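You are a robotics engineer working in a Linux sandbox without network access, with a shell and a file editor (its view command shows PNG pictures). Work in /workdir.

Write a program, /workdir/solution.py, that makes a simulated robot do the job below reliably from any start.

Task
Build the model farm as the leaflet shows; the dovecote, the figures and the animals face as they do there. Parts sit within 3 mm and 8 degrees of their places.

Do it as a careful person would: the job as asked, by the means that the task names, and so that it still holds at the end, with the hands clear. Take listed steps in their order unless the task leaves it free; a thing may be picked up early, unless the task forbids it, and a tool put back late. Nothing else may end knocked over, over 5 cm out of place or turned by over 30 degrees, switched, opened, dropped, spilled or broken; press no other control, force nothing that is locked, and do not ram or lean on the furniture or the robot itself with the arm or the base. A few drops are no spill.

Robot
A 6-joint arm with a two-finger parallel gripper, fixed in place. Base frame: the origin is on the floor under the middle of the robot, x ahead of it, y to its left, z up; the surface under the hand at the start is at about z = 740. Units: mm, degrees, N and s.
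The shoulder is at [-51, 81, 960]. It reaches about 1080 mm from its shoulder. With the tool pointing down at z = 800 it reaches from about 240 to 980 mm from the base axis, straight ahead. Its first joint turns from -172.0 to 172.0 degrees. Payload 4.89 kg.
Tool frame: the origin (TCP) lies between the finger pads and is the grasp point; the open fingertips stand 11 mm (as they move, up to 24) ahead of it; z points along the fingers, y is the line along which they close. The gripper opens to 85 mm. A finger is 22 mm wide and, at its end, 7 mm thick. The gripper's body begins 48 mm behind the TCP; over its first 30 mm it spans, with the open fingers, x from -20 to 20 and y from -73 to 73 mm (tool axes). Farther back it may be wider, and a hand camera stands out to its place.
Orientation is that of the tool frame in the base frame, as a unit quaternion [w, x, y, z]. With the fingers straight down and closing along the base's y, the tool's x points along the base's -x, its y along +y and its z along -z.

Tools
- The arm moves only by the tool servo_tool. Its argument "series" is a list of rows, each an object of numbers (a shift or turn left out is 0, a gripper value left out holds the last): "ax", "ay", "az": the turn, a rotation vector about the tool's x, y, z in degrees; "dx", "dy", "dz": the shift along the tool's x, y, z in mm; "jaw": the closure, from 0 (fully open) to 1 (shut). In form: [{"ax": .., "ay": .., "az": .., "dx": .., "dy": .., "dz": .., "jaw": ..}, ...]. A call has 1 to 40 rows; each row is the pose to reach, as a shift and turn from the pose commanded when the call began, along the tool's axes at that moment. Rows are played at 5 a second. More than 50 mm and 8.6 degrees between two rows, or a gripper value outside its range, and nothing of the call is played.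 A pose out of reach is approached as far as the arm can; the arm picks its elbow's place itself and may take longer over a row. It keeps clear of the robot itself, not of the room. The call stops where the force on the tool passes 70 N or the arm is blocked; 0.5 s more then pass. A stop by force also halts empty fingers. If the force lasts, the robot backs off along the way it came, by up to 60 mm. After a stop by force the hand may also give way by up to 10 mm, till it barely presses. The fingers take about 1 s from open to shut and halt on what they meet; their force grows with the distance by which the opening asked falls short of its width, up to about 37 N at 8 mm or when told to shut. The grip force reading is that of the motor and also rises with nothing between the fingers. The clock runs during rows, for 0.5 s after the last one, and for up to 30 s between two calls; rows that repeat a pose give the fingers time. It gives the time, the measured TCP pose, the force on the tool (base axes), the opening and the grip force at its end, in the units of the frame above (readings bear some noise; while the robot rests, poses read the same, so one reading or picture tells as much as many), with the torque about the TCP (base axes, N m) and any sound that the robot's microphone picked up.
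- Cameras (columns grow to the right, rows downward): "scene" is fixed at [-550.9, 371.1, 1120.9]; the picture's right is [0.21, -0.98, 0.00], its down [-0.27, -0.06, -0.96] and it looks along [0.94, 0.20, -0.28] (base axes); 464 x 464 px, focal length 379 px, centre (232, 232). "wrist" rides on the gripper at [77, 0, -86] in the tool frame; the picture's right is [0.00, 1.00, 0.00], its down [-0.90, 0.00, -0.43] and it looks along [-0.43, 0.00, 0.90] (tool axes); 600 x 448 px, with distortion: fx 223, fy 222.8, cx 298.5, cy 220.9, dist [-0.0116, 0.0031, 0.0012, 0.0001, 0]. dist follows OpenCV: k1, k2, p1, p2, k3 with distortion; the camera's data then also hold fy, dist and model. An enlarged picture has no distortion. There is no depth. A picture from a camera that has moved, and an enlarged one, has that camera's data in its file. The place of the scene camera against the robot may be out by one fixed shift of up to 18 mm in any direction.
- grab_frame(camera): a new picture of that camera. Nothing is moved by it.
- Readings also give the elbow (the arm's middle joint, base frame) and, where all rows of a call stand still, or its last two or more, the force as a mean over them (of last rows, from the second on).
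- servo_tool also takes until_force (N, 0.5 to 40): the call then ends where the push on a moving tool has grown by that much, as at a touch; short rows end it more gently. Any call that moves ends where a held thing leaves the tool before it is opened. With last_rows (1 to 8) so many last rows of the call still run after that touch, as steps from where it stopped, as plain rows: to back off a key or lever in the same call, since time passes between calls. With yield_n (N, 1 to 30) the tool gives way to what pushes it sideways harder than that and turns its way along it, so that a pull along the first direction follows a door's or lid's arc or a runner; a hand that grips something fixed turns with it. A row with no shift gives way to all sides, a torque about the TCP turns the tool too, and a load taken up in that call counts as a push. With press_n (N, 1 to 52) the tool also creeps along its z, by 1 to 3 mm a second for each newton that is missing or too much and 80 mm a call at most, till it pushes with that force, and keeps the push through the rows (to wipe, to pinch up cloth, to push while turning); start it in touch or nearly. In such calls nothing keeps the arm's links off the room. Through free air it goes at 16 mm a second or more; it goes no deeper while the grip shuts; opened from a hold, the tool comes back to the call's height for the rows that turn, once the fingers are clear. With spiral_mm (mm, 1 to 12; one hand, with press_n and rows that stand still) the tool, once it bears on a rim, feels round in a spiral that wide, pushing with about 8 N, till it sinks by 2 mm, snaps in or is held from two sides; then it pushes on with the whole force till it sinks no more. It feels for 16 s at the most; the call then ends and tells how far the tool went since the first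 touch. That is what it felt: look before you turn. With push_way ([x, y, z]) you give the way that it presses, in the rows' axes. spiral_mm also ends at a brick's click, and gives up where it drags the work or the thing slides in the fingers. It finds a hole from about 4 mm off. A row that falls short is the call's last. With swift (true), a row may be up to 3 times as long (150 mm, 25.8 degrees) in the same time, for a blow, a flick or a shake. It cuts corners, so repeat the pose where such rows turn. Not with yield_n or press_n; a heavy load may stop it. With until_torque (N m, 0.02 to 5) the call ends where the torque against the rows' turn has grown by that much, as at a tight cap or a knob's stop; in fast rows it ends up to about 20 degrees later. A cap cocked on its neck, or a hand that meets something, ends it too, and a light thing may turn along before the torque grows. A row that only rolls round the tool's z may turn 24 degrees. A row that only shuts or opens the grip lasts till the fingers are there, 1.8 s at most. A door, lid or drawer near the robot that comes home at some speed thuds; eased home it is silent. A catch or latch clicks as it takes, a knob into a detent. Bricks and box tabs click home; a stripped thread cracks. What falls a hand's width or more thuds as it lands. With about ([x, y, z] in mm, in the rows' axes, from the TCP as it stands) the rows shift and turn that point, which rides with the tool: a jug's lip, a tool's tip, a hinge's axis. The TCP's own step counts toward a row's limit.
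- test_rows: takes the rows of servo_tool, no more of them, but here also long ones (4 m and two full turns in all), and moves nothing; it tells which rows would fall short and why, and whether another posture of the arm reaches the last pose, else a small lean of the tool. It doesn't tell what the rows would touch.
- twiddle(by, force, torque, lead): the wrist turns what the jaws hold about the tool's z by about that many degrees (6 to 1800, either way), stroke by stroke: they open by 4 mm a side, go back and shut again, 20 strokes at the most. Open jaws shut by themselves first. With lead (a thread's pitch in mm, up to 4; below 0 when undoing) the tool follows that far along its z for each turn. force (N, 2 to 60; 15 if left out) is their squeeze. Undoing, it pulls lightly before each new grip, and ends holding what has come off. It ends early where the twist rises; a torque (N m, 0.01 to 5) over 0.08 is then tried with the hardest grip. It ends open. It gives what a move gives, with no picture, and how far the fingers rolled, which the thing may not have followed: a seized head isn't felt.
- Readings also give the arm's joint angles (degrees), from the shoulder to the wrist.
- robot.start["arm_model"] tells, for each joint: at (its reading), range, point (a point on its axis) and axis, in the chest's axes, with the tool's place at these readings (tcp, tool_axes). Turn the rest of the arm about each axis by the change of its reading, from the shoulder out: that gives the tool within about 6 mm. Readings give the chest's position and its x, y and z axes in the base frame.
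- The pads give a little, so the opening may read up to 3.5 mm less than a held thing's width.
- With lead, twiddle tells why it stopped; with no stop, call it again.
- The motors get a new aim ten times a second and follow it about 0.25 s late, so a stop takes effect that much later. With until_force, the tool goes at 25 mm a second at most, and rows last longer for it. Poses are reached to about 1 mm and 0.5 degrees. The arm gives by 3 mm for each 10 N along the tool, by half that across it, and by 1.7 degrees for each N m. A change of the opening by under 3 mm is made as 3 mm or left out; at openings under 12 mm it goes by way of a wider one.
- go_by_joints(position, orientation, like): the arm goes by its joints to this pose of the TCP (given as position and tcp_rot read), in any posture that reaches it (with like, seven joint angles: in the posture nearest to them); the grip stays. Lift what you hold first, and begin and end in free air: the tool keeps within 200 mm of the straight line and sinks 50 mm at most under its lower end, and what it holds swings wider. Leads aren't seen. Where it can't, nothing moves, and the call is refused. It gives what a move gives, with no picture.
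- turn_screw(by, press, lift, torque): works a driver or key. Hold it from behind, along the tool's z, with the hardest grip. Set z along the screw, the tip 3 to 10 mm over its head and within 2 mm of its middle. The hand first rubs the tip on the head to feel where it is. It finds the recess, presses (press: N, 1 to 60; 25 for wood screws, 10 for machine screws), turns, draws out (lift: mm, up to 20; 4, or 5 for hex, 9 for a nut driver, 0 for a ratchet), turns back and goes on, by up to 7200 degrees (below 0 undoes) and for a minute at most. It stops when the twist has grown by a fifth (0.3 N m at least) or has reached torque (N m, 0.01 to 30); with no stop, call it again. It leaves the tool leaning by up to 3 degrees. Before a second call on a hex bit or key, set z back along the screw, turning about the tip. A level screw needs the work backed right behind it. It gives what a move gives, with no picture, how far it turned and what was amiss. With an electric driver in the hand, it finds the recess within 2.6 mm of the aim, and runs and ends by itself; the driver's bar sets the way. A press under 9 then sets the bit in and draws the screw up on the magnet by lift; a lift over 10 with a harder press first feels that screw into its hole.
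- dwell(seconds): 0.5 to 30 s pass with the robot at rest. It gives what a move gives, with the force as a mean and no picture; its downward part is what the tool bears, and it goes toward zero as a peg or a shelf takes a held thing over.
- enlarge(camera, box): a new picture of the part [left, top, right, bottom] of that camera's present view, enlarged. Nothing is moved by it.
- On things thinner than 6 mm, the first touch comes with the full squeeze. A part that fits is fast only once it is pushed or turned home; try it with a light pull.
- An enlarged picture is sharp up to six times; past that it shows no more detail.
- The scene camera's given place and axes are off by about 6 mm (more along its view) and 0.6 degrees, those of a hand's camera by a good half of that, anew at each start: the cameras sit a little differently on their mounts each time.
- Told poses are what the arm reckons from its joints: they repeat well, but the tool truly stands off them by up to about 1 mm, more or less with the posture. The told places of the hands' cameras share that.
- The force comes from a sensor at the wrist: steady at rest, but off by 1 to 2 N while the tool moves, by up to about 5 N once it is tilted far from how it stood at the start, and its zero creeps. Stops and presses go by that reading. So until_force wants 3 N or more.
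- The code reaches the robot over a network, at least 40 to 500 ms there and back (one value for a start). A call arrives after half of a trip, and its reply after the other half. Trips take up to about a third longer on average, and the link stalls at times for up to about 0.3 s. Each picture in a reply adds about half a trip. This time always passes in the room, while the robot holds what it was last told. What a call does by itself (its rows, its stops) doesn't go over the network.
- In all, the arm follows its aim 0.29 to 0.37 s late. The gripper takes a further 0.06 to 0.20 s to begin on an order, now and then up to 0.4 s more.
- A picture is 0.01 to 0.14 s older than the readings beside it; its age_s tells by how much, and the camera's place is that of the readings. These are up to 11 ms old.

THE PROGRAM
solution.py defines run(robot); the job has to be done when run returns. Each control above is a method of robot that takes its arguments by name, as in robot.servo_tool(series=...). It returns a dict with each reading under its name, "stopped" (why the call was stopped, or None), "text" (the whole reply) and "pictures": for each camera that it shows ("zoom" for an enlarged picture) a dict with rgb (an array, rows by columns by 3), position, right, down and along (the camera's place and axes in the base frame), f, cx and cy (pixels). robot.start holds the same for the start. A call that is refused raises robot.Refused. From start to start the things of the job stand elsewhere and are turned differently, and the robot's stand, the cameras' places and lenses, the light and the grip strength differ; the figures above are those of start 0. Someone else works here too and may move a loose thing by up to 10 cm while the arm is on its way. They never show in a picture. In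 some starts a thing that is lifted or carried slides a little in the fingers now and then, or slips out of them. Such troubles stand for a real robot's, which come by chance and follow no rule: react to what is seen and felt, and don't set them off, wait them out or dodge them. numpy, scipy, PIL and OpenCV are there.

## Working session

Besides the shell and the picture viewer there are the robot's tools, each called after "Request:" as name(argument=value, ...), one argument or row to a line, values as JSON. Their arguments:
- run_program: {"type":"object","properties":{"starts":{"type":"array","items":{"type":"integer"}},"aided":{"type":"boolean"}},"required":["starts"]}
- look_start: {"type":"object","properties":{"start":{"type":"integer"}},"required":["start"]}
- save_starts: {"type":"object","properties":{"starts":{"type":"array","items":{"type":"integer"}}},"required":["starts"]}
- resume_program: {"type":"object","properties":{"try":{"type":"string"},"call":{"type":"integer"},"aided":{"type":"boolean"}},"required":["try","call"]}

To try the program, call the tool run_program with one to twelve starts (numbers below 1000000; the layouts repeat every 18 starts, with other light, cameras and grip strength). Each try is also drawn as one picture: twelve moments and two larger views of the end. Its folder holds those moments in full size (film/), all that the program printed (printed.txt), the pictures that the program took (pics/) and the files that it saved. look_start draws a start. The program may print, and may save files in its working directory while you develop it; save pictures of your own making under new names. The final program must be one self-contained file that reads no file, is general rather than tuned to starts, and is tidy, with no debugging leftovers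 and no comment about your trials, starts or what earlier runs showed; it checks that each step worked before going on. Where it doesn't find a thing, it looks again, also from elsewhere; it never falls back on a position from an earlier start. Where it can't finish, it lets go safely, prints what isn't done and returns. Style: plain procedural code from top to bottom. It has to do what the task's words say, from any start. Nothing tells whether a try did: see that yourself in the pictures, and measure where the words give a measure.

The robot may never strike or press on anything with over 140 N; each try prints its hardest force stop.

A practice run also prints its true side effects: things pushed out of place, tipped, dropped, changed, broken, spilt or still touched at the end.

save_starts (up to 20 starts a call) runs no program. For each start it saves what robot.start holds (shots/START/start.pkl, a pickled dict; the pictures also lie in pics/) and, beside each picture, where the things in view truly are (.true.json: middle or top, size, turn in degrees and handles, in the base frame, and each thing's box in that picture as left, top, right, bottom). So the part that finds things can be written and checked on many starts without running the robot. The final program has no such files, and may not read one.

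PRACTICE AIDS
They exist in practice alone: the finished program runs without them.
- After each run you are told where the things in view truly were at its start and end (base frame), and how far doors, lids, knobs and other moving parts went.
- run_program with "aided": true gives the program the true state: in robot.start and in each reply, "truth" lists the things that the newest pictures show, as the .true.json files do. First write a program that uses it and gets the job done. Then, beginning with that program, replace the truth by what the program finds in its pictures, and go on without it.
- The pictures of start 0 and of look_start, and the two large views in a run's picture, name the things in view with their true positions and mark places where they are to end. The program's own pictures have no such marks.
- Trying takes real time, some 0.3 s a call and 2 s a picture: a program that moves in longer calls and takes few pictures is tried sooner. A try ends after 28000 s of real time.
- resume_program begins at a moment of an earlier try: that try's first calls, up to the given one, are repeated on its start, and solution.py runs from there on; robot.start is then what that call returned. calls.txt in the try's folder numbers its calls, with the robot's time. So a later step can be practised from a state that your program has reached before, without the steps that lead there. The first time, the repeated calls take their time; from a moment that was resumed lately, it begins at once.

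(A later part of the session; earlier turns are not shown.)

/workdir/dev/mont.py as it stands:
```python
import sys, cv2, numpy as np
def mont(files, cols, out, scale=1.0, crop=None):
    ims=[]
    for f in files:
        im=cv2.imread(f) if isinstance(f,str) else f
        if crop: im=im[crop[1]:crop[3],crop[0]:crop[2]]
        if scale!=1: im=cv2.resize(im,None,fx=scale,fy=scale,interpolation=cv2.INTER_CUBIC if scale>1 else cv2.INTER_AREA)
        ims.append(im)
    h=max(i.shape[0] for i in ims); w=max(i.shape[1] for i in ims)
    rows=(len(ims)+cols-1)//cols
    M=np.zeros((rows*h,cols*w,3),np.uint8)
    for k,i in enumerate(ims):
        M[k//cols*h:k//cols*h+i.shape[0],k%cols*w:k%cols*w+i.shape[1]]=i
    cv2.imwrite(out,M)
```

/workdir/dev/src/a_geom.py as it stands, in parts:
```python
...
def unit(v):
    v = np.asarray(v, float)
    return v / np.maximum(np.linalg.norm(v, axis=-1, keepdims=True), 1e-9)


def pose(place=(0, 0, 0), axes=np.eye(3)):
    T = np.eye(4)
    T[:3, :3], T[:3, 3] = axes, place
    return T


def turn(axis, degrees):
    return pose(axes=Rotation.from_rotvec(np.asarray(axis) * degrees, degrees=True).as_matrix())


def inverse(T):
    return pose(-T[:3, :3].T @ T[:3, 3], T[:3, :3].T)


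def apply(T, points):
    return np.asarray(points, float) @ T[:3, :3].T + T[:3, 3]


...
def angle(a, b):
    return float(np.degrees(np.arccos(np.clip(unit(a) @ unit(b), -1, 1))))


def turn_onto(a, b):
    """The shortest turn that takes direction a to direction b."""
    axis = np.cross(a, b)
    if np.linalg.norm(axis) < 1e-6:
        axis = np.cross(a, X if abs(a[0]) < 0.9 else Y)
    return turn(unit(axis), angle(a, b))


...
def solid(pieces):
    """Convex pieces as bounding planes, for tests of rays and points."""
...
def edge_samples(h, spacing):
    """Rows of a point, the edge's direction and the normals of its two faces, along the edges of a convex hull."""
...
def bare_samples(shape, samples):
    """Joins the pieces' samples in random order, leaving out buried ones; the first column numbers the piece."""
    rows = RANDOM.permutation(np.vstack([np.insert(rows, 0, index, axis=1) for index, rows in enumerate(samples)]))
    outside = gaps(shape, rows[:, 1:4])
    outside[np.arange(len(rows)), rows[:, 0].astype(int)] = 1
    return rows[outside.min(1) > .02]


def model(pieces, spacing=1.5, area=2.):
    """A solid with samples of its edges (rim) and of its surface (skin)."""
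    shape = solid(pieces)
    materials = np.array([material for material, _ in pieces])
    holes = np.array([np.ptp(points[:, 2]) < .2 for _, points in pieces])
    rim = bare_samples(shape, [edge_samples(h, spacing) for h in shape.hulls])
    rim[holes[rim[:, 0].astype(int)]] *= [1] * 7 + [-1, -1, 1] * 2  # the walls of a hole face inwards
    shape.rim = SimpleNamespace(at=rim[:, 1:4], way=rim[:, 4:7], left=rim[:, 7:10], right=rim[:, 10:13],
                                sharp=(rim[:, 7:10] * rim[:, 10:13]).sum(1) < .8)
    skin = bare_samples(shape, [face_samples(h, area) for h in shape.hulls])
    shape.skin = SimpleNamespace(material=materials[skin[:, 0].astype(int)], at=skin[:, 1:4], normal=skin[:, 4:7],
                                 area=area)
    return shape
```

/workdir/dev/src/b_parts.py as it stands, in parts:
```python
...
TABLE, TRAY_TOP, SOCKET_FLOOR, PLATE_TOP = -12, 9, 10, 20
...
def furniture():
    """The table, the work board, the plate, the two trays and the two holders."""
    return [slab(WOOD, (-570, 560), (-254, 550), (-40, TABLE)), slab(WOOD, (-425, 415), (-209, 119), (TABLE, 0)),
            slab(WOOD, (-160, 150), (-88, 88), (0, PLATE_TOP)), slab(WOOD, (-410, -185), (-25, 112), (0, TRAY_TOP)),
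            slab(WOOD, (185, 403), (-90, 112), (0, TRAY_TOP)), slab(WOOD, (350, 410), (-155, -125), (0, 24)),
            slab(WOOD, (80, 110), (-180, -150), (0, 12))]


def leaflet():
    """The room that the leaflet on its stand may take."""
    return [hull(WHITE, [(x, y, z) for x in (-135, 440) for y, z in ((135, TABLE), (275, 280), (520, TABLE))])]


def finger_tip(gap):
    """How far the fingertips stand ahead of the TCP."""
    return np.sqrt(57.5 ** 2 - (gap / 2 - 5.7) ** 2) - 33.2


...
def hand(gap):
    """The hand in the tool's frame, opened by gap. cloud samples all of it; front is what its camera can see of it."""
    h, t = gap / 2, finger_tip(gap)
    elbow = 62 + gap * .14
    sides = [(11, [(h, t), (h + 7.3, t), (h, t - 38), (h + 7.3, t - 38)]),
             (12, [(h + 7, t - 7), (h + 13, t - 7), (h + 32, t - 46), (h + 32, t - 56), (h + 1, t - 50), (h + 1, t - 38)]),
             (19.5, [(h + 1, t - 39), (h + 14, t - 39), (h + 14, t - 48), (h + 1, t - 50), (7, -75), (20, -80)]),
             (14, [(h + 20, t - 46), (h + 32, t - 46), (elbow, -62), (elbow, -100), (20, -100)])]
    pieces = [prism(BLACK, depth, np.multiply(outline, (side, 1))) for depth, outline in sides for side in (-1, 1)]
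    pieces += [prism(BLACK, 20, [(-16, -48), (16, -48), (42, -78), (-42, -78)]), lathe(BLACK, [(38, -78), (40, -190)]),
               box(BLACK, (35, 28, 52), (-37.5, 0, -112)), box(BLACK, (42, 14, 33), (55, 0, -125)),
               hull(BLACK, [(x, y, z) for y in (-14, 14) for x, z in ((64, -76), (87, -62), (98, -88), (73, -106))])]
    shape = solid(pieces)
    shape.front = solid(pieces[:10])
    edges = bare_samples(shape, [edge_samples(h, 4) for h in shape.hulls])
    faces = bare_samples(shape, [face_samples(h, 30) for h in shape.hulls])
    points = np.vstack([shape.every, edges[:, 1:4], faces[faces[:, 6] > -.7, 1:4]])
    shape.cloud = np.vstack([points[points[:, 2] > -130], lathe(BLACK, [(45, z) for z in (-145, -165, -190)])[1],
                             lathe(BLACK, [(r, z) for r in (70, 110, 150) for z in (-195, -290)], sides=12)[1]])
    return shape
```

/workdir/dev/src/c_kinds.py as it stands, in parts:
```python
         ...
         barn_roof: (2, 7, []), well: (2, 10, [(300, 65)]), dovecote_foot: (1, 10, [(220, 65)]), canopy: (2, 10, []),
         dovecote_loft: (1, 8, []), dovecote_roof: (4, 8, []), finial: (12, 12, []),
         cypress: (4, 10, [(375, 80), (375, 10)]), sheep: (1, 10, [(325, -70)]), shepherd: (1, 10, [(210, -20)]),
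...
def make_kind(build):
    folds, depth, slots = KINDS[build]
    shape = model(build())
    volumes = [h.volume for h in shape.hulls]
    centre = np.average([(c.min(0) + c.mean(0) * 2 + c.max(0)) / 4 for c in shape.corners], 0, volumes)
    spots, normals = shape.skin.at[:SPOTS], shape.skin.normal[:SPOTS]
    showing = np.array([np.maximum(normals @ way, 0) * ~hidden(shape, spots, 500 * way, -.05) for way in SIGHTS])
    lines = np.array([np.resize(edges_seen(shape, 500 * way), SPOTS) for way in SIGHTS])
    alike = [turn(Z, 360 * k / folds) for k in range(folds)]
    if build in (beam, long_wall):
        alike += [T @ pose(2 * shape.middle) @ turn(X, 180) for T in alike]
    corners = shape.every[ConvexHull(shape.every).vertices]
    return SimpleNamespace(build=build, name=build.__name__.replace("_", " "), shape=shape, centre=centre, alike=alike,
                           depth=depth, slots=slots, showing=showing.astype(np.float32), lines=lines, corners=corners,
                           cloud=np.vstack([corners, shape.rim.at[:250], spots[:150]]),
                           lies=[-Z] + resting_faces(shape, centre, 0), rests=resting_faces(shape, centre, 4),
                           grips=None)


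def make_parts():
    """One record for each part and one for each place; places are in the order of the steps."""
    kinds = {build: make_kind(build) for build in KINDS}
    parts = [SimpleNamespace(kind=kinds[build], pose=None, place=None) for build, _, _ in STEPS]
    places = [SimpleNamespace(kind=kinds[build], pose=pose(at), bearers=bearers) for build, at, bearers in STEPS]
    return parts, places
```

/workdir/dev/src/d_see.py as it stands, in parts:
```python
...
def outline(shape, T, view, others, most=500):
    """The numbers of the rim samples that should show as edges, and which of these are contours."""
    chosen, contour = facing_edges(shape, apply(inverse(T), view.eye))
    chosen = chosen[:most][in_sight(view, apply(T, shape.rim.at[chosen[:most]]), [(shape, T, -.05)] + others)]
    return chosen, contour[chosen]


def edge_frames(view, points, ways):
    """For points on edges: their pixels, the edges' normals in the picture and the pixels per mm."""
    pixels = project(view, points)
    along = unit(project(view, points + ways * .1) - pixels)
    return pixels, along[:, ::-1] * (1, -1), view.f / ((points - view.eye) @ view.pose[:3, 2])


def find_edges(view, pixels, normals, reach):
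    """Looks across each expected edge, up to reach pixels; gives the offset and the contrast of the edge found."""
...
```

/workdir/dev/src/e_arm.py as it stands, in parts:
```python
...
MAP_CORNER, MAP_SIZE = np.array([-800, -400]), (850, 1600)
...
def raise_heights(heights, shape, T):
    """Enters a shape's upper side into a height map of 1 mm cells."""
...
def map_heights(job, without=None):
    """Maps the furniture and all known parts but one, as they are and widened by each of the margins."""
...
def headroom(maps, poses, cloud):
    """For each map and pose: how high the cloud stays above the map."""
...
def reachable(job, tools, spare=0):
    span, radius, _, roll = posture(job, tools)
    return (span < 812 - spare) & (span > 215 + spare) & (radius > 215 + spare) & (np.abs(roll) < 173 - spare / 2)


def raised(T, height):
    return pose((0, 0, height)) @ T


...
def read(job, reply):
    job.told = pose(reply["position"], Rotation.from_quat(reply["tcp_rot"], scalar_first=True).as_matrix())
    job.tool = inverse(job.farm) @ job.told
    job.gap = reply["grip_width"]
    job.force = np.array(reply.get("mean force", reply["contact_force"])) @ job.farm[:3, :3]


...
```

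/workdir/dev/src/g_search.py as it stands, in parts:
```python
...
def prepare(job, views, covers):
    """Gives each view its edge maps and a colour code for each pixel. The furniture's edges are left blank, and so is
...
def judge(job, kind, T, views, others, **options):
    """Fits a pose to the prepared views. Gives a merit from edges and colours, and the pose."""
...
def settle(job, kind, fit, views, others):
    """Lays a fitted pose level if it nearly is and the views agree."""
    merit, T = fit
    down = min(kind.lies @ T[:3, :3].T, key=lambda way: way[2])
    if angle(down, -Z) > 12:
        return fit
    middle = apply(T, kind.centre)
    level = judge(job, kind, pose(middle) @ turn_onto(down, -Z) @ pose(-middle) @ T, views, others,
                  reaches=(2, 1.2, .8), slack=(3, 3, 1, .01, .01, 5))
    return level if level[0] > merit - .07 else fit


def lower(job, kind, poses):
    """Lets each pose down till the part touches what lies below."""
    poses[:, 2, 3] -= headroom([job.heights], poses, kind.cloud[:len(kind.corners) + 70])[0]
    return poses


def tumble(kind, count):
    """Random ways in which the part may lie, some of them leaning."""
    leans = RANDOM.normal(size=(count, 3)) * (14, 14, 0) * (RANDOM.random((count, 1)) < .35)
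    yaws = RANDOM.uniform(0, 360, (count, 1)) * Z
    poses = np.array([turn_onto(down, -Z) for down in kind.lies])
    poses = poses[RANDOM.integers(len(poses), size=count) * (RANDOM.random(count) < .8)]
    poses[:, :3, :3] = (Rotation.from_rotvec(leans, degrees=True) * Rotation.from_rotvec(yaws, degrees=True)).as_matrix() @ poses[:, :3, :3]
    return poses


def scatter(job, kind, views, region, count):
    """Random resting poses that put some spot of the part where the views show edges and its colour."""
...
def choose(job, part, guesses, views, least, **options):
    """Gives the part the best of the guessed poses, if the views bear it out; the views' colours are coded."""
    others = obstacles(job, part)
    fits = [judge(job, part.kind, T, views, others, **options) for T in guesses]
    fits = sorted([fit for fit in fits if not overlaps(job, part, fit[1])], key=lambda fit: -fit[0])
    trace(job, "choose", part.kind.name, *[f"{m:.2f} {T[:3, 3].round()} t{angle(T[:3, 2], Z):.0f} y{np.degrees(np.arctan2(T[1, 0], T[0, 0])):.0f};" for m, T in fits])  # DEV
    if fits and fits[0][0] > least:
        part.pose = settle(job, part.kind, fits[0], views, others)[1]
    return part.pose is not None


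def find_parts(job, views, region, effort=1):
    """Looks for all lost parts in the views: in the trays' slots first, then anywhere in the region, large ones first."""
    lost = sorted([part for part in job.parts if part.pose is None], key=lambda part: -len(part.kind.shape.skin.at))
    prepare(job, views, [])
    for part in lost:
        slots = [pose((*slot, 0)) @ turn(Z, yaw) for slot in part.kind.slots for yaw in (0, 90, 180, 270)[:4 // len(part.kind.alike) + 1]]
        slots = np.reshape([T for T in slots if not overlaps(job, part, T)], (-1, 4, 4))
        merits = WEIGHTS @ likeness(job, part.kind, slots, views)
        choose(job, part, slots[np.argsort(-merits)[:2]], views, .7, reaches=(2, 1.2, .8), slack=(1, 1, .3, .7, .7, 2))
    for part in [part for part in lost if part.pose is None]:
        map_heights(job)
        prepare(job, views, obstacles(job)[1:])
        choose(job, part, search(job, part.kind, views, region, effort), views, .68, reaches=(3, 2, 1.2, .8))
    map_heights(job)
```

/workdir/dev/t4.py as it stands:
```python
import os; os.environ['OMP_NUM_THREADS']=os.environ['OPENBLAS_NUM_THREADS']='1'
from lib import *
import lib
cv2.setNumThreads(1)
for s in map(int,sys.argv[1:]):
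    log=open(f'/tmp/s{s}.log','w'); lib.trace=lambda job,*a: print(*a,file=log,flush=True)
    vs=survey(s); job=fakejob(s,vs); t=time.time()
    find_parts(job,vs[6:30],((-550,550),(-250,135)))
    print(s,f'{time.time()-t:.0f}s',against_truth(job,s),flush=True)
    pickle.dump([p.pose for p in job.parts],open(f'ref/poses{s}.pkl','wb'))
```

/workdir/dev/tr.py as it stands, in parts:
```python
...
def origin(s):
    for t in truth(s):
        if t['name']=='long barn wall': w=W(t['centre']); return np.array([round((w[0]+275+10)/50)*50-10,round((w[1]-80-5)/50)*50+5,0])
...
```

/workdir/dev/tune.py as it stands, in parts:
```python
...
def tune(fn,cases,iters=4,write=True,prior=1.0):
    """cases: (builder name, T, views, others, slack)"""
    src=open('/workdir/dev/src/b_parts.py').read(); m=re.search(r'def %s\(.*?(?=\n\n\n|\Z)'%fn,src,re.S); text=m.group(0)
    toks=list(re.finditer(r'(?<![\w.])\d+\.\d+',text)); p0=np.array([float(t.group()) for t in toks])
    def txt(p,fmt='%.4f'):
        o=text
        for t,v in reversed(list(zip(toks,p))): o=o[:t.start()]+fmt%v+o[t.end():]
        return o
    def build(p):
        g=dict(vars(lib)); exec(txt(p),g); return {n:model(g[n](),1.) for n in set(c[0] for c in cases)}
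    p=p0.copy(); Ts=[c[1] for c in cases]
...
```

View /workdir/dev/m1.png

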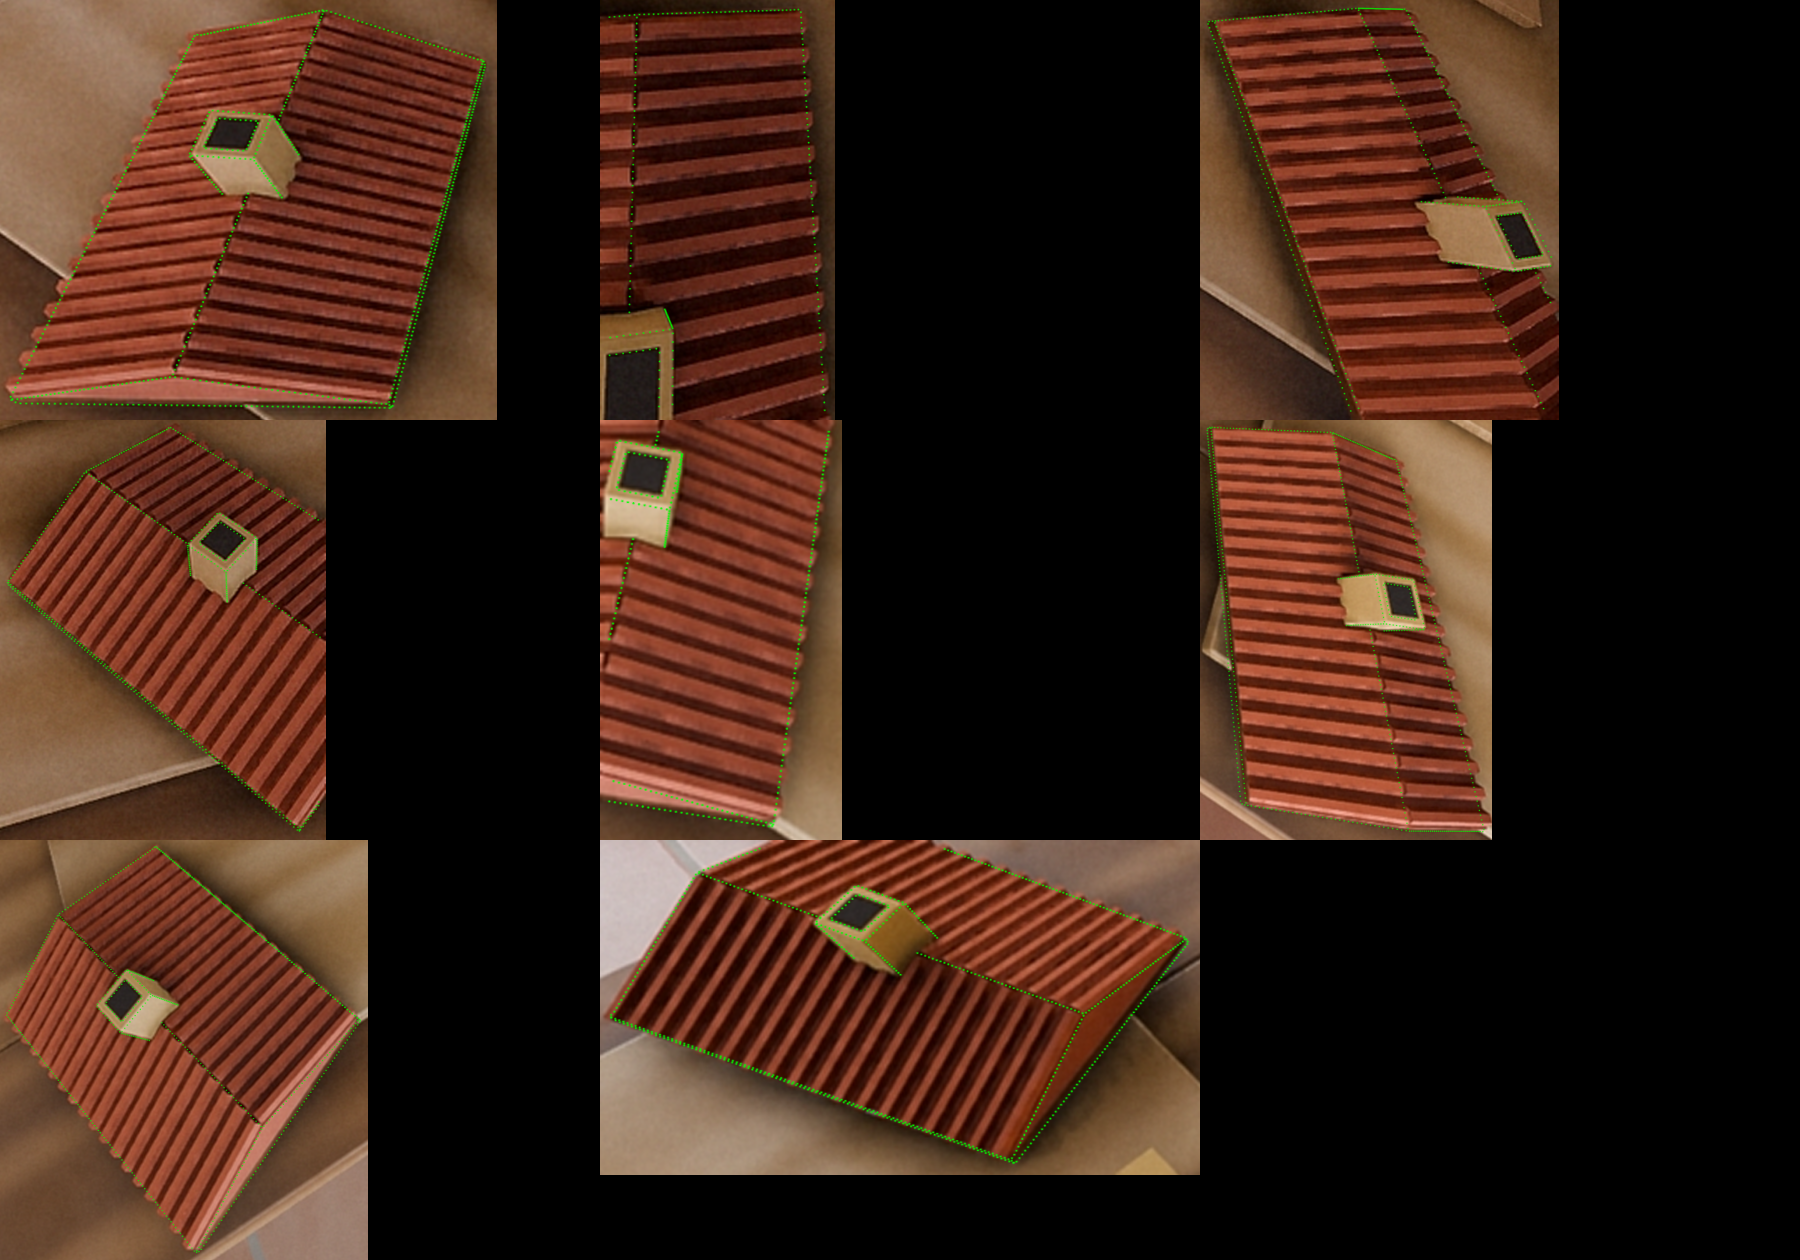

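```bash
cd /workdir/dev; python - <<'E'
import re
def sub(f,a,b):
    t=open(f).read(); assert t.count(a)==1,(f,a,t.count(a)); open(f,'w').write(t.replace(a,b))
sub('src/a_geom.py','''    """A solid with samples of its edges (rim) and of its surface (skin)."""''','''    """A solid with samples of its edges (rim) and of its surface (skin). Wide roofs, whose edges are ribbed, get few."""''')
sub('src/a_geom.py','''    rim = bare_samples(shape, [edge_samples(h, spacing) for h in shape.hulls])
''','''    ribbed = (materials != WOOD) & [np.ptp(points[:, 1]) > 100 for _, points in pieces]
    rim = bare_samples(shape, [edge_samples(h, spacing * (4 if few else 1)) for h, few in zip(shape.hulls, ribbed)])
''')
sub('src/a_geom.py','''                                 area=area)
    return shape
''','''                                 area=area)
    return shape


def trimmed(shape, keep):
    """The shape with only some of its rim samples."""
    rim = SimpleNamespace(**{name: rows[keep] for name, rows in vars(shape.rim).items()})
    return SimpleNamespace(**{**vars(shape), "rim": rim})
''')
sub('src/c_kinds.py','''    corners = shape.every[ConvexHull(shape.every).vertices]
''','''    corners = shape.every[ConvexHull(shape.every).vertices]
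    marks = trimmed(shape, cdist(shape.rim.at * (-1, -1, 1), shape.rim.at).min(1) > 1.2) if folds == 1 else None
''')
sub('src/c_kinds.py','''                           grips=None)''','''                           marks=marks, grips=None)''')
sub('src/g_search.py','''    middle = apply(T, kind.centre)
    level = judge(job, kind, pose(middle) @ turn_onto(down, -Z) @ pose(-middle) @ T, views, others,
                  reaches=(2, 1.2, .8), slack=(3, 3, 1, .01, .01, 5))
    return level if level[0] > merit - .07 else fit
''','''    middle = apply(T, kind.centre)
    T = pose(middle) @ turn_onto(down, -Z) @ pose(-middle) @ T
    sink = headroom([job.heights], T[None], kind.cloud)[0, 0]
    level = judge(job, kind, raised(T, -sink) if abs(sink) < 5 else T, views, others,
                  reaches=(2, 1.2, .8), slack=(3, 3, .05 if abs(sink) < 5 else 1, .01, .01, 5))
    return level if level[0] > merit - .07 else fit


def true_facing(kind, T, views, others):
    """Of the quarter turns of a pose, the one that the part's one-sided marks bear out best."""
    if kind.marks is None:
        return T
    poses = [T @ turn(Z, yaw) for yaw in (0, 90, 180, 270)]
    merits = np.array([10., 0, 0, 0])
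    for (number, U), view in itertools.product(enumerate(poses), views):
        chosen = outline(kind.marks, U, view, others + view.hand)[0]
        if len(chosen) > 3:
            rim = kind.marks.rim
            pixels, normals, scale = edge_frames(view, apply(U, rim.at[chosen]), rim.way[chosen] @ U[:3, :3].T)
            offset, contrast = find_edges(view, pixels, normals, max(1.5, 1.2 * scale.mean()))
            merits[number] += ((np.abs(offset) < np.maximum(1, .6 * scale)) * np.clip(contrast / .06 - .15, 0, 1) - .3).sum()
    return poses[merits.argmax()]
''')
sub('src/g_search.py','''        part.pose = settle(job, part.kind, fits[0], views, others)[1]
''','''        part.pose = true_facing(part.kind, settle(job, part.kind, fits[0], views, others)[1], views, others)
''')
sub('src/g_search.py','''    lost = sorted([part for part in job.parts if part.pose is None], key=lambda part: -len(part.kind.shape.skin.at))
    prepare(job, views, [])
''','''    lost = sorted([part for part in job.parts if part.pose is None], key=lambda part: -len(part.kind.shape.skin.at))
    map_heights(job)
    prepare(job, views, [])
''')
E
cat > src/h_plan.py <<'E'


# ------------------------------------------------------------------------------------------------------------- grips

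PAD = 36  # the length of a finger's pad
LANES = np.array([0, 4, 8, 14, 22, 32, 45, 60])
BITES = np.arange(6, 64, 4.)
SPARES = {5: 2.5, 9: 1, 16: 0}  # by how much the fingers may be opened wider than the part, and the cost of it
REGRIP = 9  # the cost of putting a part down and taking it up anew


def closing_ways(kind):
    """The directions along which the fingers may close on a part; round bodies have more of them."""
    if kind.build in (donkey, sheep):
        return [X, Z] + [apply(turn(X, a), Y) for a in (0, -15, 15, -30, 30)]
    if kind.build in (finial, cypress, shepherd, flower_seller, hen_keeper):
        return [apply(turn(Z, a), X) for a in (0, 45, 90, 135)]
    return [X, Y, Z]


def pinches(points, facing, centre):
    """The sound pinches of a part that is given in the tool's axes: rows of the TCP, the width and a flaw.

    facing is the part of each point's normal that lies along the closing direction.
    """
    rows = []
    for lane in np.unique(np.r_[LANES, -LANES]) + centre[0]:
        aside = np.abs(points[:, 0] - lane)
        if (aside < 7).sum() < 10:
            continue
        near = aside < 23
        (x, y, z), aside, normal = points[near].T, aside[near], facing[near]
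        tips = z[aside < 11].min() + BITES[:, None]
        pad = (aside < 10) & (z < tips - 1) & (z > tips - PAD)
        high, low = np.where(pad, y, -999).max(1, keepdims=True), np.where(pad, y, 999).min(1, keepdims=True)
        bulging = ((y > high + 1.2) | (y < low - 1.2)) & (z < tips + 2) & ((aside < 13) | (z < tips - PAD))
        sides = pad & (y > high - .5) & (normal > .9), pad & (y < low + .5) & (normal < -.9)
        for k in np.flatnonzero((np.minimum(sides[0].sum(1), sides[1].sum(1)) > 1) & ~bulging.any(1)):
            width = (high - low)[k, 0]
            patches = [np.c_[x[side[k]], z[side[k]]] for side in sides]
            middles = [patch.mean(0) for patch in patches]
            sizes = [np.sqrt(patch.var(0).sum()) for patch in patches]
            depth = tips[k, 0] - finger_tip(min(width, 85))
            skew = np.linalg.norm(middles[0] - middles[1]) - sum(sizes)
            if 4 < width < 70 and skew < 2 and z.min() > depth - 42 and points[:, 2].min() > depth - 56:
                contact = np.mean(middles, 0)
                flaw = ((np.linalg.norm(contact - centre[::2]) + 20) / (np.mean(sizes) + 2) * .4 + max(skew + 2, 0) * .3
                        + np.abs(contact[0] - lane) * .1 + max(7 - tips[k, 0] + contact[1], 0) * .4)
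                rows.append((lane, (high + low)[k, 0] / 2, depth, width, flaw))
    return rows


def find_grips(kind):
    """All sound grips of a part: the tool's poses in the part's frame, the widths and the flaws."""
    if kind.grips is None:
        skin, tools, rows = kind.shape.skin, [], []
        for y in closing_ways(kind):
            for degrees in range(0, 360, 15):
                z = apply(turn(y, degrees), unit(np.cross(y, X if abs(y[0]) < .5 else Z)))
                axes = np.c_[np.cross(y, z), y, z]
                for *place, width, flaw in pinches(skin.at[:5000] @ axes, skin.normal[:5000] @ y, kind.centre @ axes):
                    tools += [pose(axes @ place, axes), pose(axes @ place, axes * (-1, -1, 1))]
                    rows += [(width, flaw)] * 2
        widths, flaws = np.array(rows).T
        kind.grips = SimpleNamespace(tools=np.array(tools), widths=widths.round().astype(int), flaws=flaws)
    return kind.grips


@functools.cache
def sweep(width, spare):
    """Points of the hand as it opens from a width and draws back."""
    shut, wide = hand(width).cloud, hand(min(width + spare, 85)).cloud
    return np.vstack([wide, shut[shut[:, 2] > finger_tip(width) - 8], wide[::4] - 20 * Z, wide[::4] - 45 * Z])


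def lean_cost(cosines):
    degrees = np.degrees(np.arccos(np.clip(cosines, -1, 1)))
    return np.where(degrees < 62, (degrees / 28) ** 2 + degrees / 30, np.inf)


def room_cost(job, tools, widths, spares):
    """For tool poses: a cost for leaning, awkward postures and lack of room, and the best of the spare openings."""
    costs = np.full((len(spares), len(tools)), np.inf)
    fit = reachable(job, tools, 6) & reachable(job, raised(tools, 70))
    base = lean_cost(-tools[:, 2, 2]) + 2 * ~reachable(job, tools, 40)
    for width in np.unique(widths):
        chosen = np.flatnonzero(fit & np.isfinite(base) & (widths == width))
        for number, (spare, cost) in enumerate(spares.items()):
            room = headroom(job.wide, tools[chosen], sweep(width, spare))
            costs[number, chosen] = np.where(room[0] > 1.2, cost + (2, 4, 1.5) @ np.clip(1 - room / 5, 0, 1), np.inf)
            chosen = chosen[room[0] > 1.2]
    return base + costs.min(0), np.array(list(spares))[costs.argmin(0)]


def rest_pose(kind, down):
    """The part at rest on the board with this direction pointing down, its centre over the origin."""
    T = turn_onto(down, -Z) @ pose(-kind.centre)
    return raised(T, -apply(T, kind.corners)[:, 2].min())


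def rest_costs(kind):
    """For each way that the part can rest and each grip: the cost of that grip on open ground."""
    grips = find_grips(kind)
    costs = np.full((len(kind.rests), len(grips.tools)), np.inf)
    for number, down in enumerate(kind.rests):
        tools = rest_pose(kind, down) @ grips.tools
        leans = lean_cost(-tools[:, 2, 2])
        for width in np.unique(grips.widths):
            chosen = np.flatnonzero(np.isfinite(leans) & (grips.widths == width))
            room = (tools[chosen, 2] @ np.insert(sweep(width, 9), 3, 1, axis=1).T).min(1)
            costs[number, chosen] = np.where(room > 2, leans[chosen] + 7 * np.clip(1 - room / 5, 0, 1), np.inf)
    return costs


def goal_costs(job, place):
    """For each grip: the cost of setting the part into its place with it, and the part's pose there."""
    kind, grips = place.kind, find_grips(place.kind)
    goals = place.pose @ np.array(kind.alike)
    if kind.build is finial:
        goals = goals[:12]
    costs = np.array([room_cost(job, goal @ grips.tools, grips.widths, {6: 0})[0] for goal in goals])
    return costs.min(0), goals[costs.argmin(0)]


def find_plan(job, part, place):
    """The cheapest grip for the part as it lies. It leads to the place, or else to a rest from where a better grip
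    can be had. Gives None if there is no way."""
    kind, grips = part.kind, find_grips(part.kind)
    map_heights(job, part)
    direct, goals = goal_costs(job, place)
    resting = rest_costs(kind)
    onward, rests = direct, np.full(len(direct), -1)
    for _ in range(3):
        seconds = resting + grips.flaws + onward
        detours = resting + seconds.min(1, keepdims=True) + REGRIP
        rests, onward = np.where(detours.min(0) < direct, detours.argmin(0), -1), np.minimum(detours.min(0), direct)
    tools = part.pose @ grips.tools
    useful = np.flatnonzero(np.isfinite(onward))
    costs, spares = room_cost(job, tools[useful], grips.widths[useful], SPARES)
    costs += (grips.flaws + onward)[useful] + sum(4 * np.exp(-np.linalg.norm(grips.tools[useful] - failed, axis=(1, 2)) / 8)
                                                  for failed in part.failed)
    for best in np.argsort(costs)[:40]:
        k = useful[best]
        if np.isfinite(costs[best]):
            goal = goals[k] if rests[k] < 0 else free_spot(job, part, kind.rests[rests[k]], [k, seconds[rests[k]].argmin()])
            if goal is not None:
                return SimpleNamespace(grip=grips.tools[k], width=grips.widths[k], spare=spares[best], goal=goal,
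                                       final=rests[k] < 0, cost=costs[best])
    return None


def free_spot(job, part, down, chosen):
    """A pose on the bare board with room all round, in which the chosen grips can be used; the second of them may
    have the camera on either side."""
    kind, grips = part.kind, part.kind.grips
    lying = rest_pose(kind, down)
    spots = np.array([(x, y, 0) for x in range(-375, 376, 25) for y in (-165, -140, -115, -60)])
    poses = np.array([pose(spot) @ turn(Z, yaw) @ lying for spot in spots for yaw in range(0, 360, 30)])
    ring = apply(lying, kind.cloud[::3]) * (1, 1, 0)
    halo = apply(inverse(lying), np.vstack([ring + 12 * way for way in (X, -X, Y, -Y)]))
    poses = poses[(headroom(job.wide[-1:], poses, halo)[0] > -.5) & (headroom([-job.heights], poses, halo)[0] < .5)]
    first, *seconds = (room_cost(job, poses @ grips.tools[k], np.full(len(poses), grips.widths[k]), {16: 0})[0]
                       for k in (chosen[0], chosen[1], chosen[1] ^ 1))
    costs = first + np.minimum(*seconds) + np.linalg.norm(poses[:, :2, 3] - part.pose[:2, 3], axis=1) / 300
    return poses[costs.argmin()] if np.isfinite(costs).any() else None
E
python - <<'E'
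def sub(f,a,b):
    t=open(f).read(); assert t.count(a)==1,(f,a,t.count(a)); open(f,'w').write(t.replace(a,b))
sub('/workdir/dev/src/c_kinds.py','pose=None, place=None)','pose=None, place=None, failed=[])')
E
cat > t5.py <<'E'
import os; os.environ['OMP_NUM_THREADS']=os.environ['OPENBLAS_NUM_THREADS']='1'
from lib import *
parts,places=make_parts(); print(len(hand(20).cloud))
for k in {p.kind.name:p.kind for p in parts}.values():
    t=time.time(); g=find_grips(k); b=g.flaws.argmin()
    print(k.name,len(g.tools),f'{time.time()-t:.1f}s',np.unique(g.widths),'best',g.flaws[b].round(2),g.tools[b][:3,3],g.tools[b][:3,2],'rests',np.round(k.rests,2).tolist())
E
python t5.py; (python t4.py 5 10 > /tmp/a.txt & python t4.py 17 9 >/tmp/b.txt; wait); cat /tmp/a.txt /tmp/b.txt
```

```text
3127
long wall 9020 1.4s [12] best 0.65 [-1.01  0.   33.72] [0.26 0.   0.97] rests [[0.0, -1.0, 0.0], [0.0, 1.0, -0.0], [-0.0, -0.0, 1.0], [-0.0, -0.0, -1.0], [-1.0, -0.0, -0.0], [1.0, -0.0, -0.0]]
short wall 13602 1.3s [12 13 38] best 0.66 [ 1.86  0.   40.95] [-0.5   0.   -0.87] rests [[1.0, -0.0, -0.0], [-1.0, -0.0, -0.0], [0.0, 1.0, 0.0], [0.0, -1.0, 0.0], [-0.0, -0.0, 1.0], [-0.0, -0.0, -1.0]]
post 12076 0.9s [ 6 14] best 0.62 [ 0.    1.53 38.03] [ 0.   -0.26 -0.97] rests [[-0.0, 1.0, 0.0], [1.0, 0.0, 0.0], [0.0, -1.0, 0.0], [-1.0, -0.0, -0.0], [-0.0, -0.0, -1.0]]
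donkey 15310 1.8s [ 7  8  9 12 13 14 15 16 17 18 19 20 21 28 37 38 43 44 45 48 54 60] best 0.73 [-6.12 -1.64 14.48] [ 1. -0.  0.] rests [[0.0, -1.0, 0.02], [-0.0, 1.0, 0.02], [0.0, 0.0, -1.0], [-0.99, 0.0, 0.11], [0.99, 0.0, -0.11]]
beam 13188 1.6s [12 18] best 0.66 [4.13 4.13 6.  ] [-0.71 -0.71  0.  ] rests [[-0.0, -0.0, 1.0], [-0.0, -0.0, -1.0], [0.0, -1.0, 0.0], [0.0, 1.0, -0.0], [-1.0, -0.0, -0.0], [1.0, -0.0, -0.0]]
barn roof 2350 1.0s [ 4  5  6  7  8  9 10 11 12 16 18 20 21 22 23 24 25 26 27 28 29 30 31 32 33 54 56] best 0.93 [ 0.   11.19 27.04] [-0. -1.  0.] rests [[0.0, 0.0, -1.0], [0.0, -0.7, 0.72], [-0.0, 0.7, 0.72], [0.0, 0.0, 1.0], [-1.0, -0.0, -0.0], [1.0, 0.0, 0.0]]
well 19372 1.6s [32 38] best 0.6 [ 4.36 -0.   16.04] [-1.  0.  0.] rests [[-0.0, -0.0, -1.0], [0.0, -0.0, 1.0], [1.0, 0.0, 0.0], [0.0, -1.0, 0.0], [-0.0, 1.0, -0.0], [-1.0, -0.0, -0.0]]
dovecote foot 21242 1.8s [48 60] best 0.57 [ 0.    2.99 30.86] [ 0.   -0.97 -0.26] rests [[-1.0, -0.0, -0.0], [1.0, -0.0, -0.0], [0.0, 1.0, -0.0], [-0.0, -1.0, 0.0], [-0.0, -0.0, -1.0], [0.0, 0.0, 1.0]]
canopy 5472 0.7s [ 4  5 17 32 37 40] best 1.24 [ 6.39 -0.   11.62] [-1.  0. -0.] rests [[0.0, 0.98, -0.18], [-0.0, -0.98, -0.18], [-0.0, 0.57, 0.82], [0.0, -0.57, 0.82], [1.0, -0.0, -0.08], [-1.0, 0.0, -0.08]]
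dovecote loft 19612 2.4s [32 42 48 50] best 0.59 [ 0.    1.59 29.81] [ 0.   -0.5  -0.87] rests [[0.0, 0.0, 1.0], [1.0, -0.0, -0.0], [-1.0, -0.0, -0.0], [0.0, 1.0, -0.0], [0.0, -1.0, 0.01], [-0.0, -0.0, -1.0], [-0.0, -0.71, -0.71], [-0.71, 0.0, -0.71], [0.71, -0.0, -0.71], [0.0, 0.71, -0.71]]
dovecote roof 13264 1.4s [16 32 47 56] best 0.74 [ 3.16 -0.85 23.54] [-0.97  0.26  0.  ] rests [[0.0, 0.0, -1.0], [-0.0, -0.81, 0.58], [-0.0, 0.81, 0.58], [-0.81, 0.0, 0.58], [0.81, -0.0, 0.58], [0.0, -0.0, 1.0]]
finial 11732 0.7s [ 5  6  8  9 13 14] best 1.65 [-0.   -0.01 32.29] [ 0.  0. -1.] rests [[0.2, -0.98, -0.0], [0.98, -0.2, 0.0], [0.83, -0.56, 0.0], [0.98, 0.2, -0.0], [0.56, -0.83, -0.0], [-0.83, -0.56, -0.0], [-0.2, -0.98, 0.0], [0.83, 0.56, -0.0], [-0.2, 0.98, -0.0], [-0.56, 0.83, 0.0], [0.2, 0.98, 0.0], [0.56, 0.83, 0.0], [-0.98, 0.2, 0.0], [-0.83, 0.56, 0.0], [-0.98, -0.2, -0.0], [-0.56, -0.83, 0.0], [0.0, 0.0, -1.0]]
cypress 20080 1.7s [ 4  5  6  7  8  9 10 11 12 13 14 15 16 17 18 19 20 21 22 23 24 25] best 1.5 [  0.01 -13.89  52.28] [ 0.   -0.97  0.26] rests [[-0.83, 0.55, 0.11], [0.19, 0.97, 0.11], [0.83, 0.55, 0.11], [0.97, -0.19, 0.11], [0.55, -0.83, 0.11], [-0.83, -0.55, 0.11], [-0.55, 0.83, 0.11], [0.97, 0.19, 0.11], [0.55, 0.83, 0.11], [-0.19, 0.97, 0.11], [-0.97, 0.19, 0.11], [-0.97, -0.19, 0.11], [0.83, -0.55, 0.11], [0.19, -0.97, 0.11], [-0.55, -0.83, 0.11], [-0.19, -0.97, 0.11], [-0.0, -0.0, -1.0]]
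sheep 13094 1.6s [ 7  8 12 13 14 15 16 17 18 19 20 21 22 32 36 37 42] best 1.06 [5.97 0.   9.98] [-0.87  0.   -0.5 ] rests [[0.0, -1.0, 0.02], [-0.0, 1.0, 0.02], [0.0, 0.0, -1.0], [-1.0, 0.0, 0.06], [0.99, -0.0, -0.16]]
shepherd 7130 1.0s [17 18 19 20 21 22 23 24 25] best 0.95 [ 5.83 -1.1  49.07] [-0.26  0.   -0.97] rests [[0.0, 1.0, 0.03], [-0.04, -1.0, 0.0], [1.0, 0.0, -0.05], [-1.0, 0.0, -0.05], [0.94, 0.34, 0.09], [-0.94, 0.34, 0.09], [-0.82, -0.56, 0.12], [-0.0, -0.0, -1.0], [-0.0, -0.0, 1.0]]
flower seller 7856 0.9s [18 19 20 21 22 23 24 25] best 1.18 [-2.96 -1.27 54.  ] [ 0.26 -0.   -0.97] rests [[0.0, 1.0, 0.03], [0.0, -1.0, -0.03], [-1.0, 0.0, -0.05], [1.0, 0.0, -0.05], [-0.86, -0.5, 0.1], [0.86, -0.5, 0.1], [-0.0, -0.0, -1.0], [0.0, 0.0, 1.0]]
hen keeper 7776 0.9s [18 19 20 21 22 23] best 1.2 [ 0.82 -2.1  50.05] [-0.18  0.18 -0.97] rests [[0.0, 1.0, 0.03], [0.0, -1.0, -0.05], [1.0, 0.0, -0.05], [-1.0, 0.0, -0.05], [0.94, 0.34, 0.09], [-0.94, 0.34, 0.09], [-0.82, -0.56, 0.12], [0.82, -0.56, 0.12], [-0.0, -0.0, -1.0], [0.0, 0.0, 1.0]]
5 22s ['beam d0.9 dt3 dy0']
10 17s []
17 20s []
9 21s []
```

```bash
cd /workdir/dev; cat > ed.py <<'E'
def sub(f,a,b):
    f='/workdir/dev/src/'+f; t=open(f).read(); assert t.count(a)==1,(f,a,t.count(a)); open(f,'w').write(t.replace(a,b))
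E
python - <<'E'
from ed import sub
sub('h_plan.py','''                flaw = ((np.linalg.norm(contact - centre[::2]) + 20) / (np.mean(sizes) + 2) * .4 + max(skew + 2, 0) * .3
                        + np.abs(contact[0] - lane) * .1 + max(7 - tips[k, 0] + contact[1], 0) * .4)
                rows.append((lane, (high + low)[k, 0] / 2, depth, width, flaw))
    return rows
''','''                flaw = ((np.linalg.norm(contact - centre[::2]) + 12) / (np.mean(sizes) + 2) * .7 + max(skew + 2, 0) * .3
                        + abs(contact[0] - lane) * .1 + abs(lane - centre[0]) * .03
                        + max(7 - tips[k, 0] + contact[1], 0) * .4)
                rows.append((lane, (high + low)[k, 0] / 2, depth, width, flaw, k))
    return rows


def pick_out(rows):
    """Thins the pinches out to the best two for each bite."""
    rows = sorted(rows, key=lambda row: (row[-1], row[-2]))
    return [row[:-1] for _, group in itertools.groupby(rows, lambda row: row[-1]) for row in list(group)[:2] if row[-2] < 8]
''')
sub('h_plan.py','''                for *place, width, flaw in pinches(skin.at[:5000] @ axes, skin.normal[:5000] @ y, kind.centre @ axes):
''','''                sound = pinches(skin.at[:5000] @ axes, skin.normal[:5000] @ y, kind.centre @ axes)
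                for *place, width, flaw in pick_out(sound):
''')
sub('h_plan.py','''    return np.vstack([wide, shut[shut[:, 2] > finger_tip(width) - 8], wide[::4] - 20 * Z, wide[::4] - 45 * Z])
''','''    return np.vstack([wide, shut[shut[:, 2] > finger_tip(width) - 3], wide[::5] - 20 * Z, wide[2::5] - 45 * Z])
''')
sub('h_plan.py','''            room = (tools[chosen, 2] @ np.insert(sweep(width, 9), 3, 1, axis=1).T).min(1)
''','''            room = (tools[chosen, 2, :3] @ sweep(width, 9).T).min(1) + tools[chosen, 2, 3]
''')
sub('h_plan.py','''    if kind.build is finial:
        goals = goals[:12]
''','')
sub('b_parts.py','''    points = np.vstack([shape.every, edges[:, 1:4], faces[faces[:, 6] > -.7, 1:4]])
''','''    points = np.vstack([edges[:, 1:4], faces[faces[:, 6] > -.7, 1:4]])
    coarse = np.where(points[:, 2:] > t - 25, points // 4, points // 9 + 100)
    points = np.vstack([shape.every, points[np.unique(coarse, axis=0, return_index=True)[1]]])
''')
sub('c_kinds.py','finial: (12, 12, [])','finial: (8, 12, [])')
E
cat > t5.py <<'E'
import os; os.environ['OMP_NUM_THREADS']=os.environ['OPENBLAS_NUM_THREADS']='1'
from lib import *
cv2.setNumThreads(1)
cal=pickle.load(open('recal.pkl','rb'))
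job=SimpleNamespace(ground=np.full(MAP_SIZE,TABLE,np.float32),shoulder=np.array([-51,81,960.]))
raise_heights(job.ground,solid(furniture()+leaflet()),np.eye(4)); job.parts,job.places=make_parts()
def desc(T):
    z=T[:3,2]; return f"lean{angle(z,-Z):.0f}@{np.degrees(np.arctan2(-z[1],-z[0])) if z[2]>-.999 else 0:.0f} cam{np.degrees(np.arctan2(T[1,0],T[0,0])):.0f}"
verbose='v' in sys.argv
for s in map(int,[a for a in sys.argv[1:] if a!='v']):
    job.farm=cal[s][0]; t0=time.time(); out=[]
    for p,T in zip(job.parts,pickle.load(open(f'ref/poses{s}.pkl','rb'))): p.pose=T; p.place=None
    for place in job.places:
        part=[p for p in job.parts if p.kind is place.kind and p.place is None][0]
        for hop in range(5):
            t=time.time(); pl=find_plan(job,part,place)
            if pl is None: out.append(f'{part.kind.name} NONE'); break
            line=f"{part.kind.name} c{pl.cost:.1f} w{pl.width}+{pl.spare} at{pl.grip[:3,3].round()} pick {desc(part.pose@pl.grip)} put {desc(pl.goal@pl.grip)}"+('' if pl.final else f' REST{pl.goal[:2,3].round()} t{angle(pl.goal[:3,2],Z):.0f}')
            if verbose or pl.cost>9: out.append(line+(f' {time.time()-t:.1f}s' if verbose else ''))
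            part.pose=pl.goal
            if pl.final: break
        part.pose=place.pose; part.place=place
    print(s,f'{time.time()-t0:.0f}s'); print('   '+'\n   '.join(out),flush=True)
E
python t5.py v 0
```

```text
0 27s
   long wall c0.7 w12+16 at[ 0.  0. 41.] pick lean0@0 cam-0 put lean0@0 cam0 1.5s
   short wall c24.6 w38+16 at[-23.   0.  42.] pick lean30@163 cam163 put lean60@-120 cam60 REST[-375.  -60.] t0 1.9s
   short wall c1.6 w13+16 at[ 0.  4. 53.] pick lean0@0 cam150 put lean0@0 cam-90 0.2s
   short wall c36.2 w38+16 at[-23.   0.  34.] pick lean0@0 cam-27 put lean0@0 cam60 REST[-356.  -82.] t90 0.2s
   short wall c23.8 w38+16 at[-23.   0.  50.] pick lean45@-120 cam60 put lean45@-120 cam-120 REST[-350.  -60.] t0 0.2s
   short wall c1.6 w13+16 at[ 0.  4. 57.] pick lean0@0 cam150 put lean0@0 cam-90 0.2s
   post c1.2 w14+16 at[ 4.  0. 39.] pick lean0@0 cam0 put lean0@0 cam-90 1.4s
   post c1.2 w14+16 at[ 0. -4. 39.] pick lean0@0 cam-90 put lean0@0 cam-90 0.2s
   donkey c4.9 w17+16 at[ 1. -4. 52.] pick lean15@-42 cam-132 put lean15@-90 cam180 2.6s
   beam c8.2 w18+16 at[ 3.  0. 32.] pick lean21@-134 cam159 put lean15@-0 cam0 1.3s
   barn roof c2.8 w18+16 at[ 0.  0. 56.] pick lean0@0 cam55 put lean0@0 cam0 1.3s
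   well c1.7 w38+16 at[ 0.  0. 41.] pick lean0@0 cam180 put lean0@0 cam0 1.7s
   dovecote foot c1.0 w48+16 at[ 0. -0. 39.] pick lean0@0 cam-90 put lean0@0 cam-90 1.9s
   canopy c6.8 w40+16 at[  0. -12.  64.] pick lean26@-106 cam73 put lean30@-90 cam-90 0.7s
   dovecote loft c1.0 w48+16 at[ 0. -0. 37.] pick lean0@0 cam-90 put lean0@0 cam-90 1.7s
   dovecote roof c2.7 w56+16 at[-0. -0. 33.] pick lean0@0 cam180 put lean0@0 cam0 1.6s
   finial c5.0 w14+16 at[-0. -0. 40.] pick lean0@0 cam-126 put lean0@0 cam-45 1.2s
   cypress c4.8 w24+16 at[ 0.  0. 72.] pick lean0@0 cam-178 put lean0@0 cam-0 1.8s
   cypress c4.3 w25+16 at[-0. -4. 68.] pick lean15@-90 cam-90 put lean15@-0 cam-0 0.3s
   sheep c4.6 w17+16 at[-4. -4. 43.] pick lean15@-89 cam-179 put lean15@-90 cam180 1.6s
   shepherd c3.3 w23+16 at[-3. -6. 49.] pick lean15@-135 cam-135 put lean15@-135 cam-135 1.1s
   flower seller c12.9 w19+16 at[-1.  1. 69.] pick lean30@-45 cam-45 put lean30@-45 cam-45 1.0s
   hen keeper c1.8 w21+16 at[-1. -1. 50.] pick lean0@0 cam-45 put lean0@0 cam-45 1.0s
```

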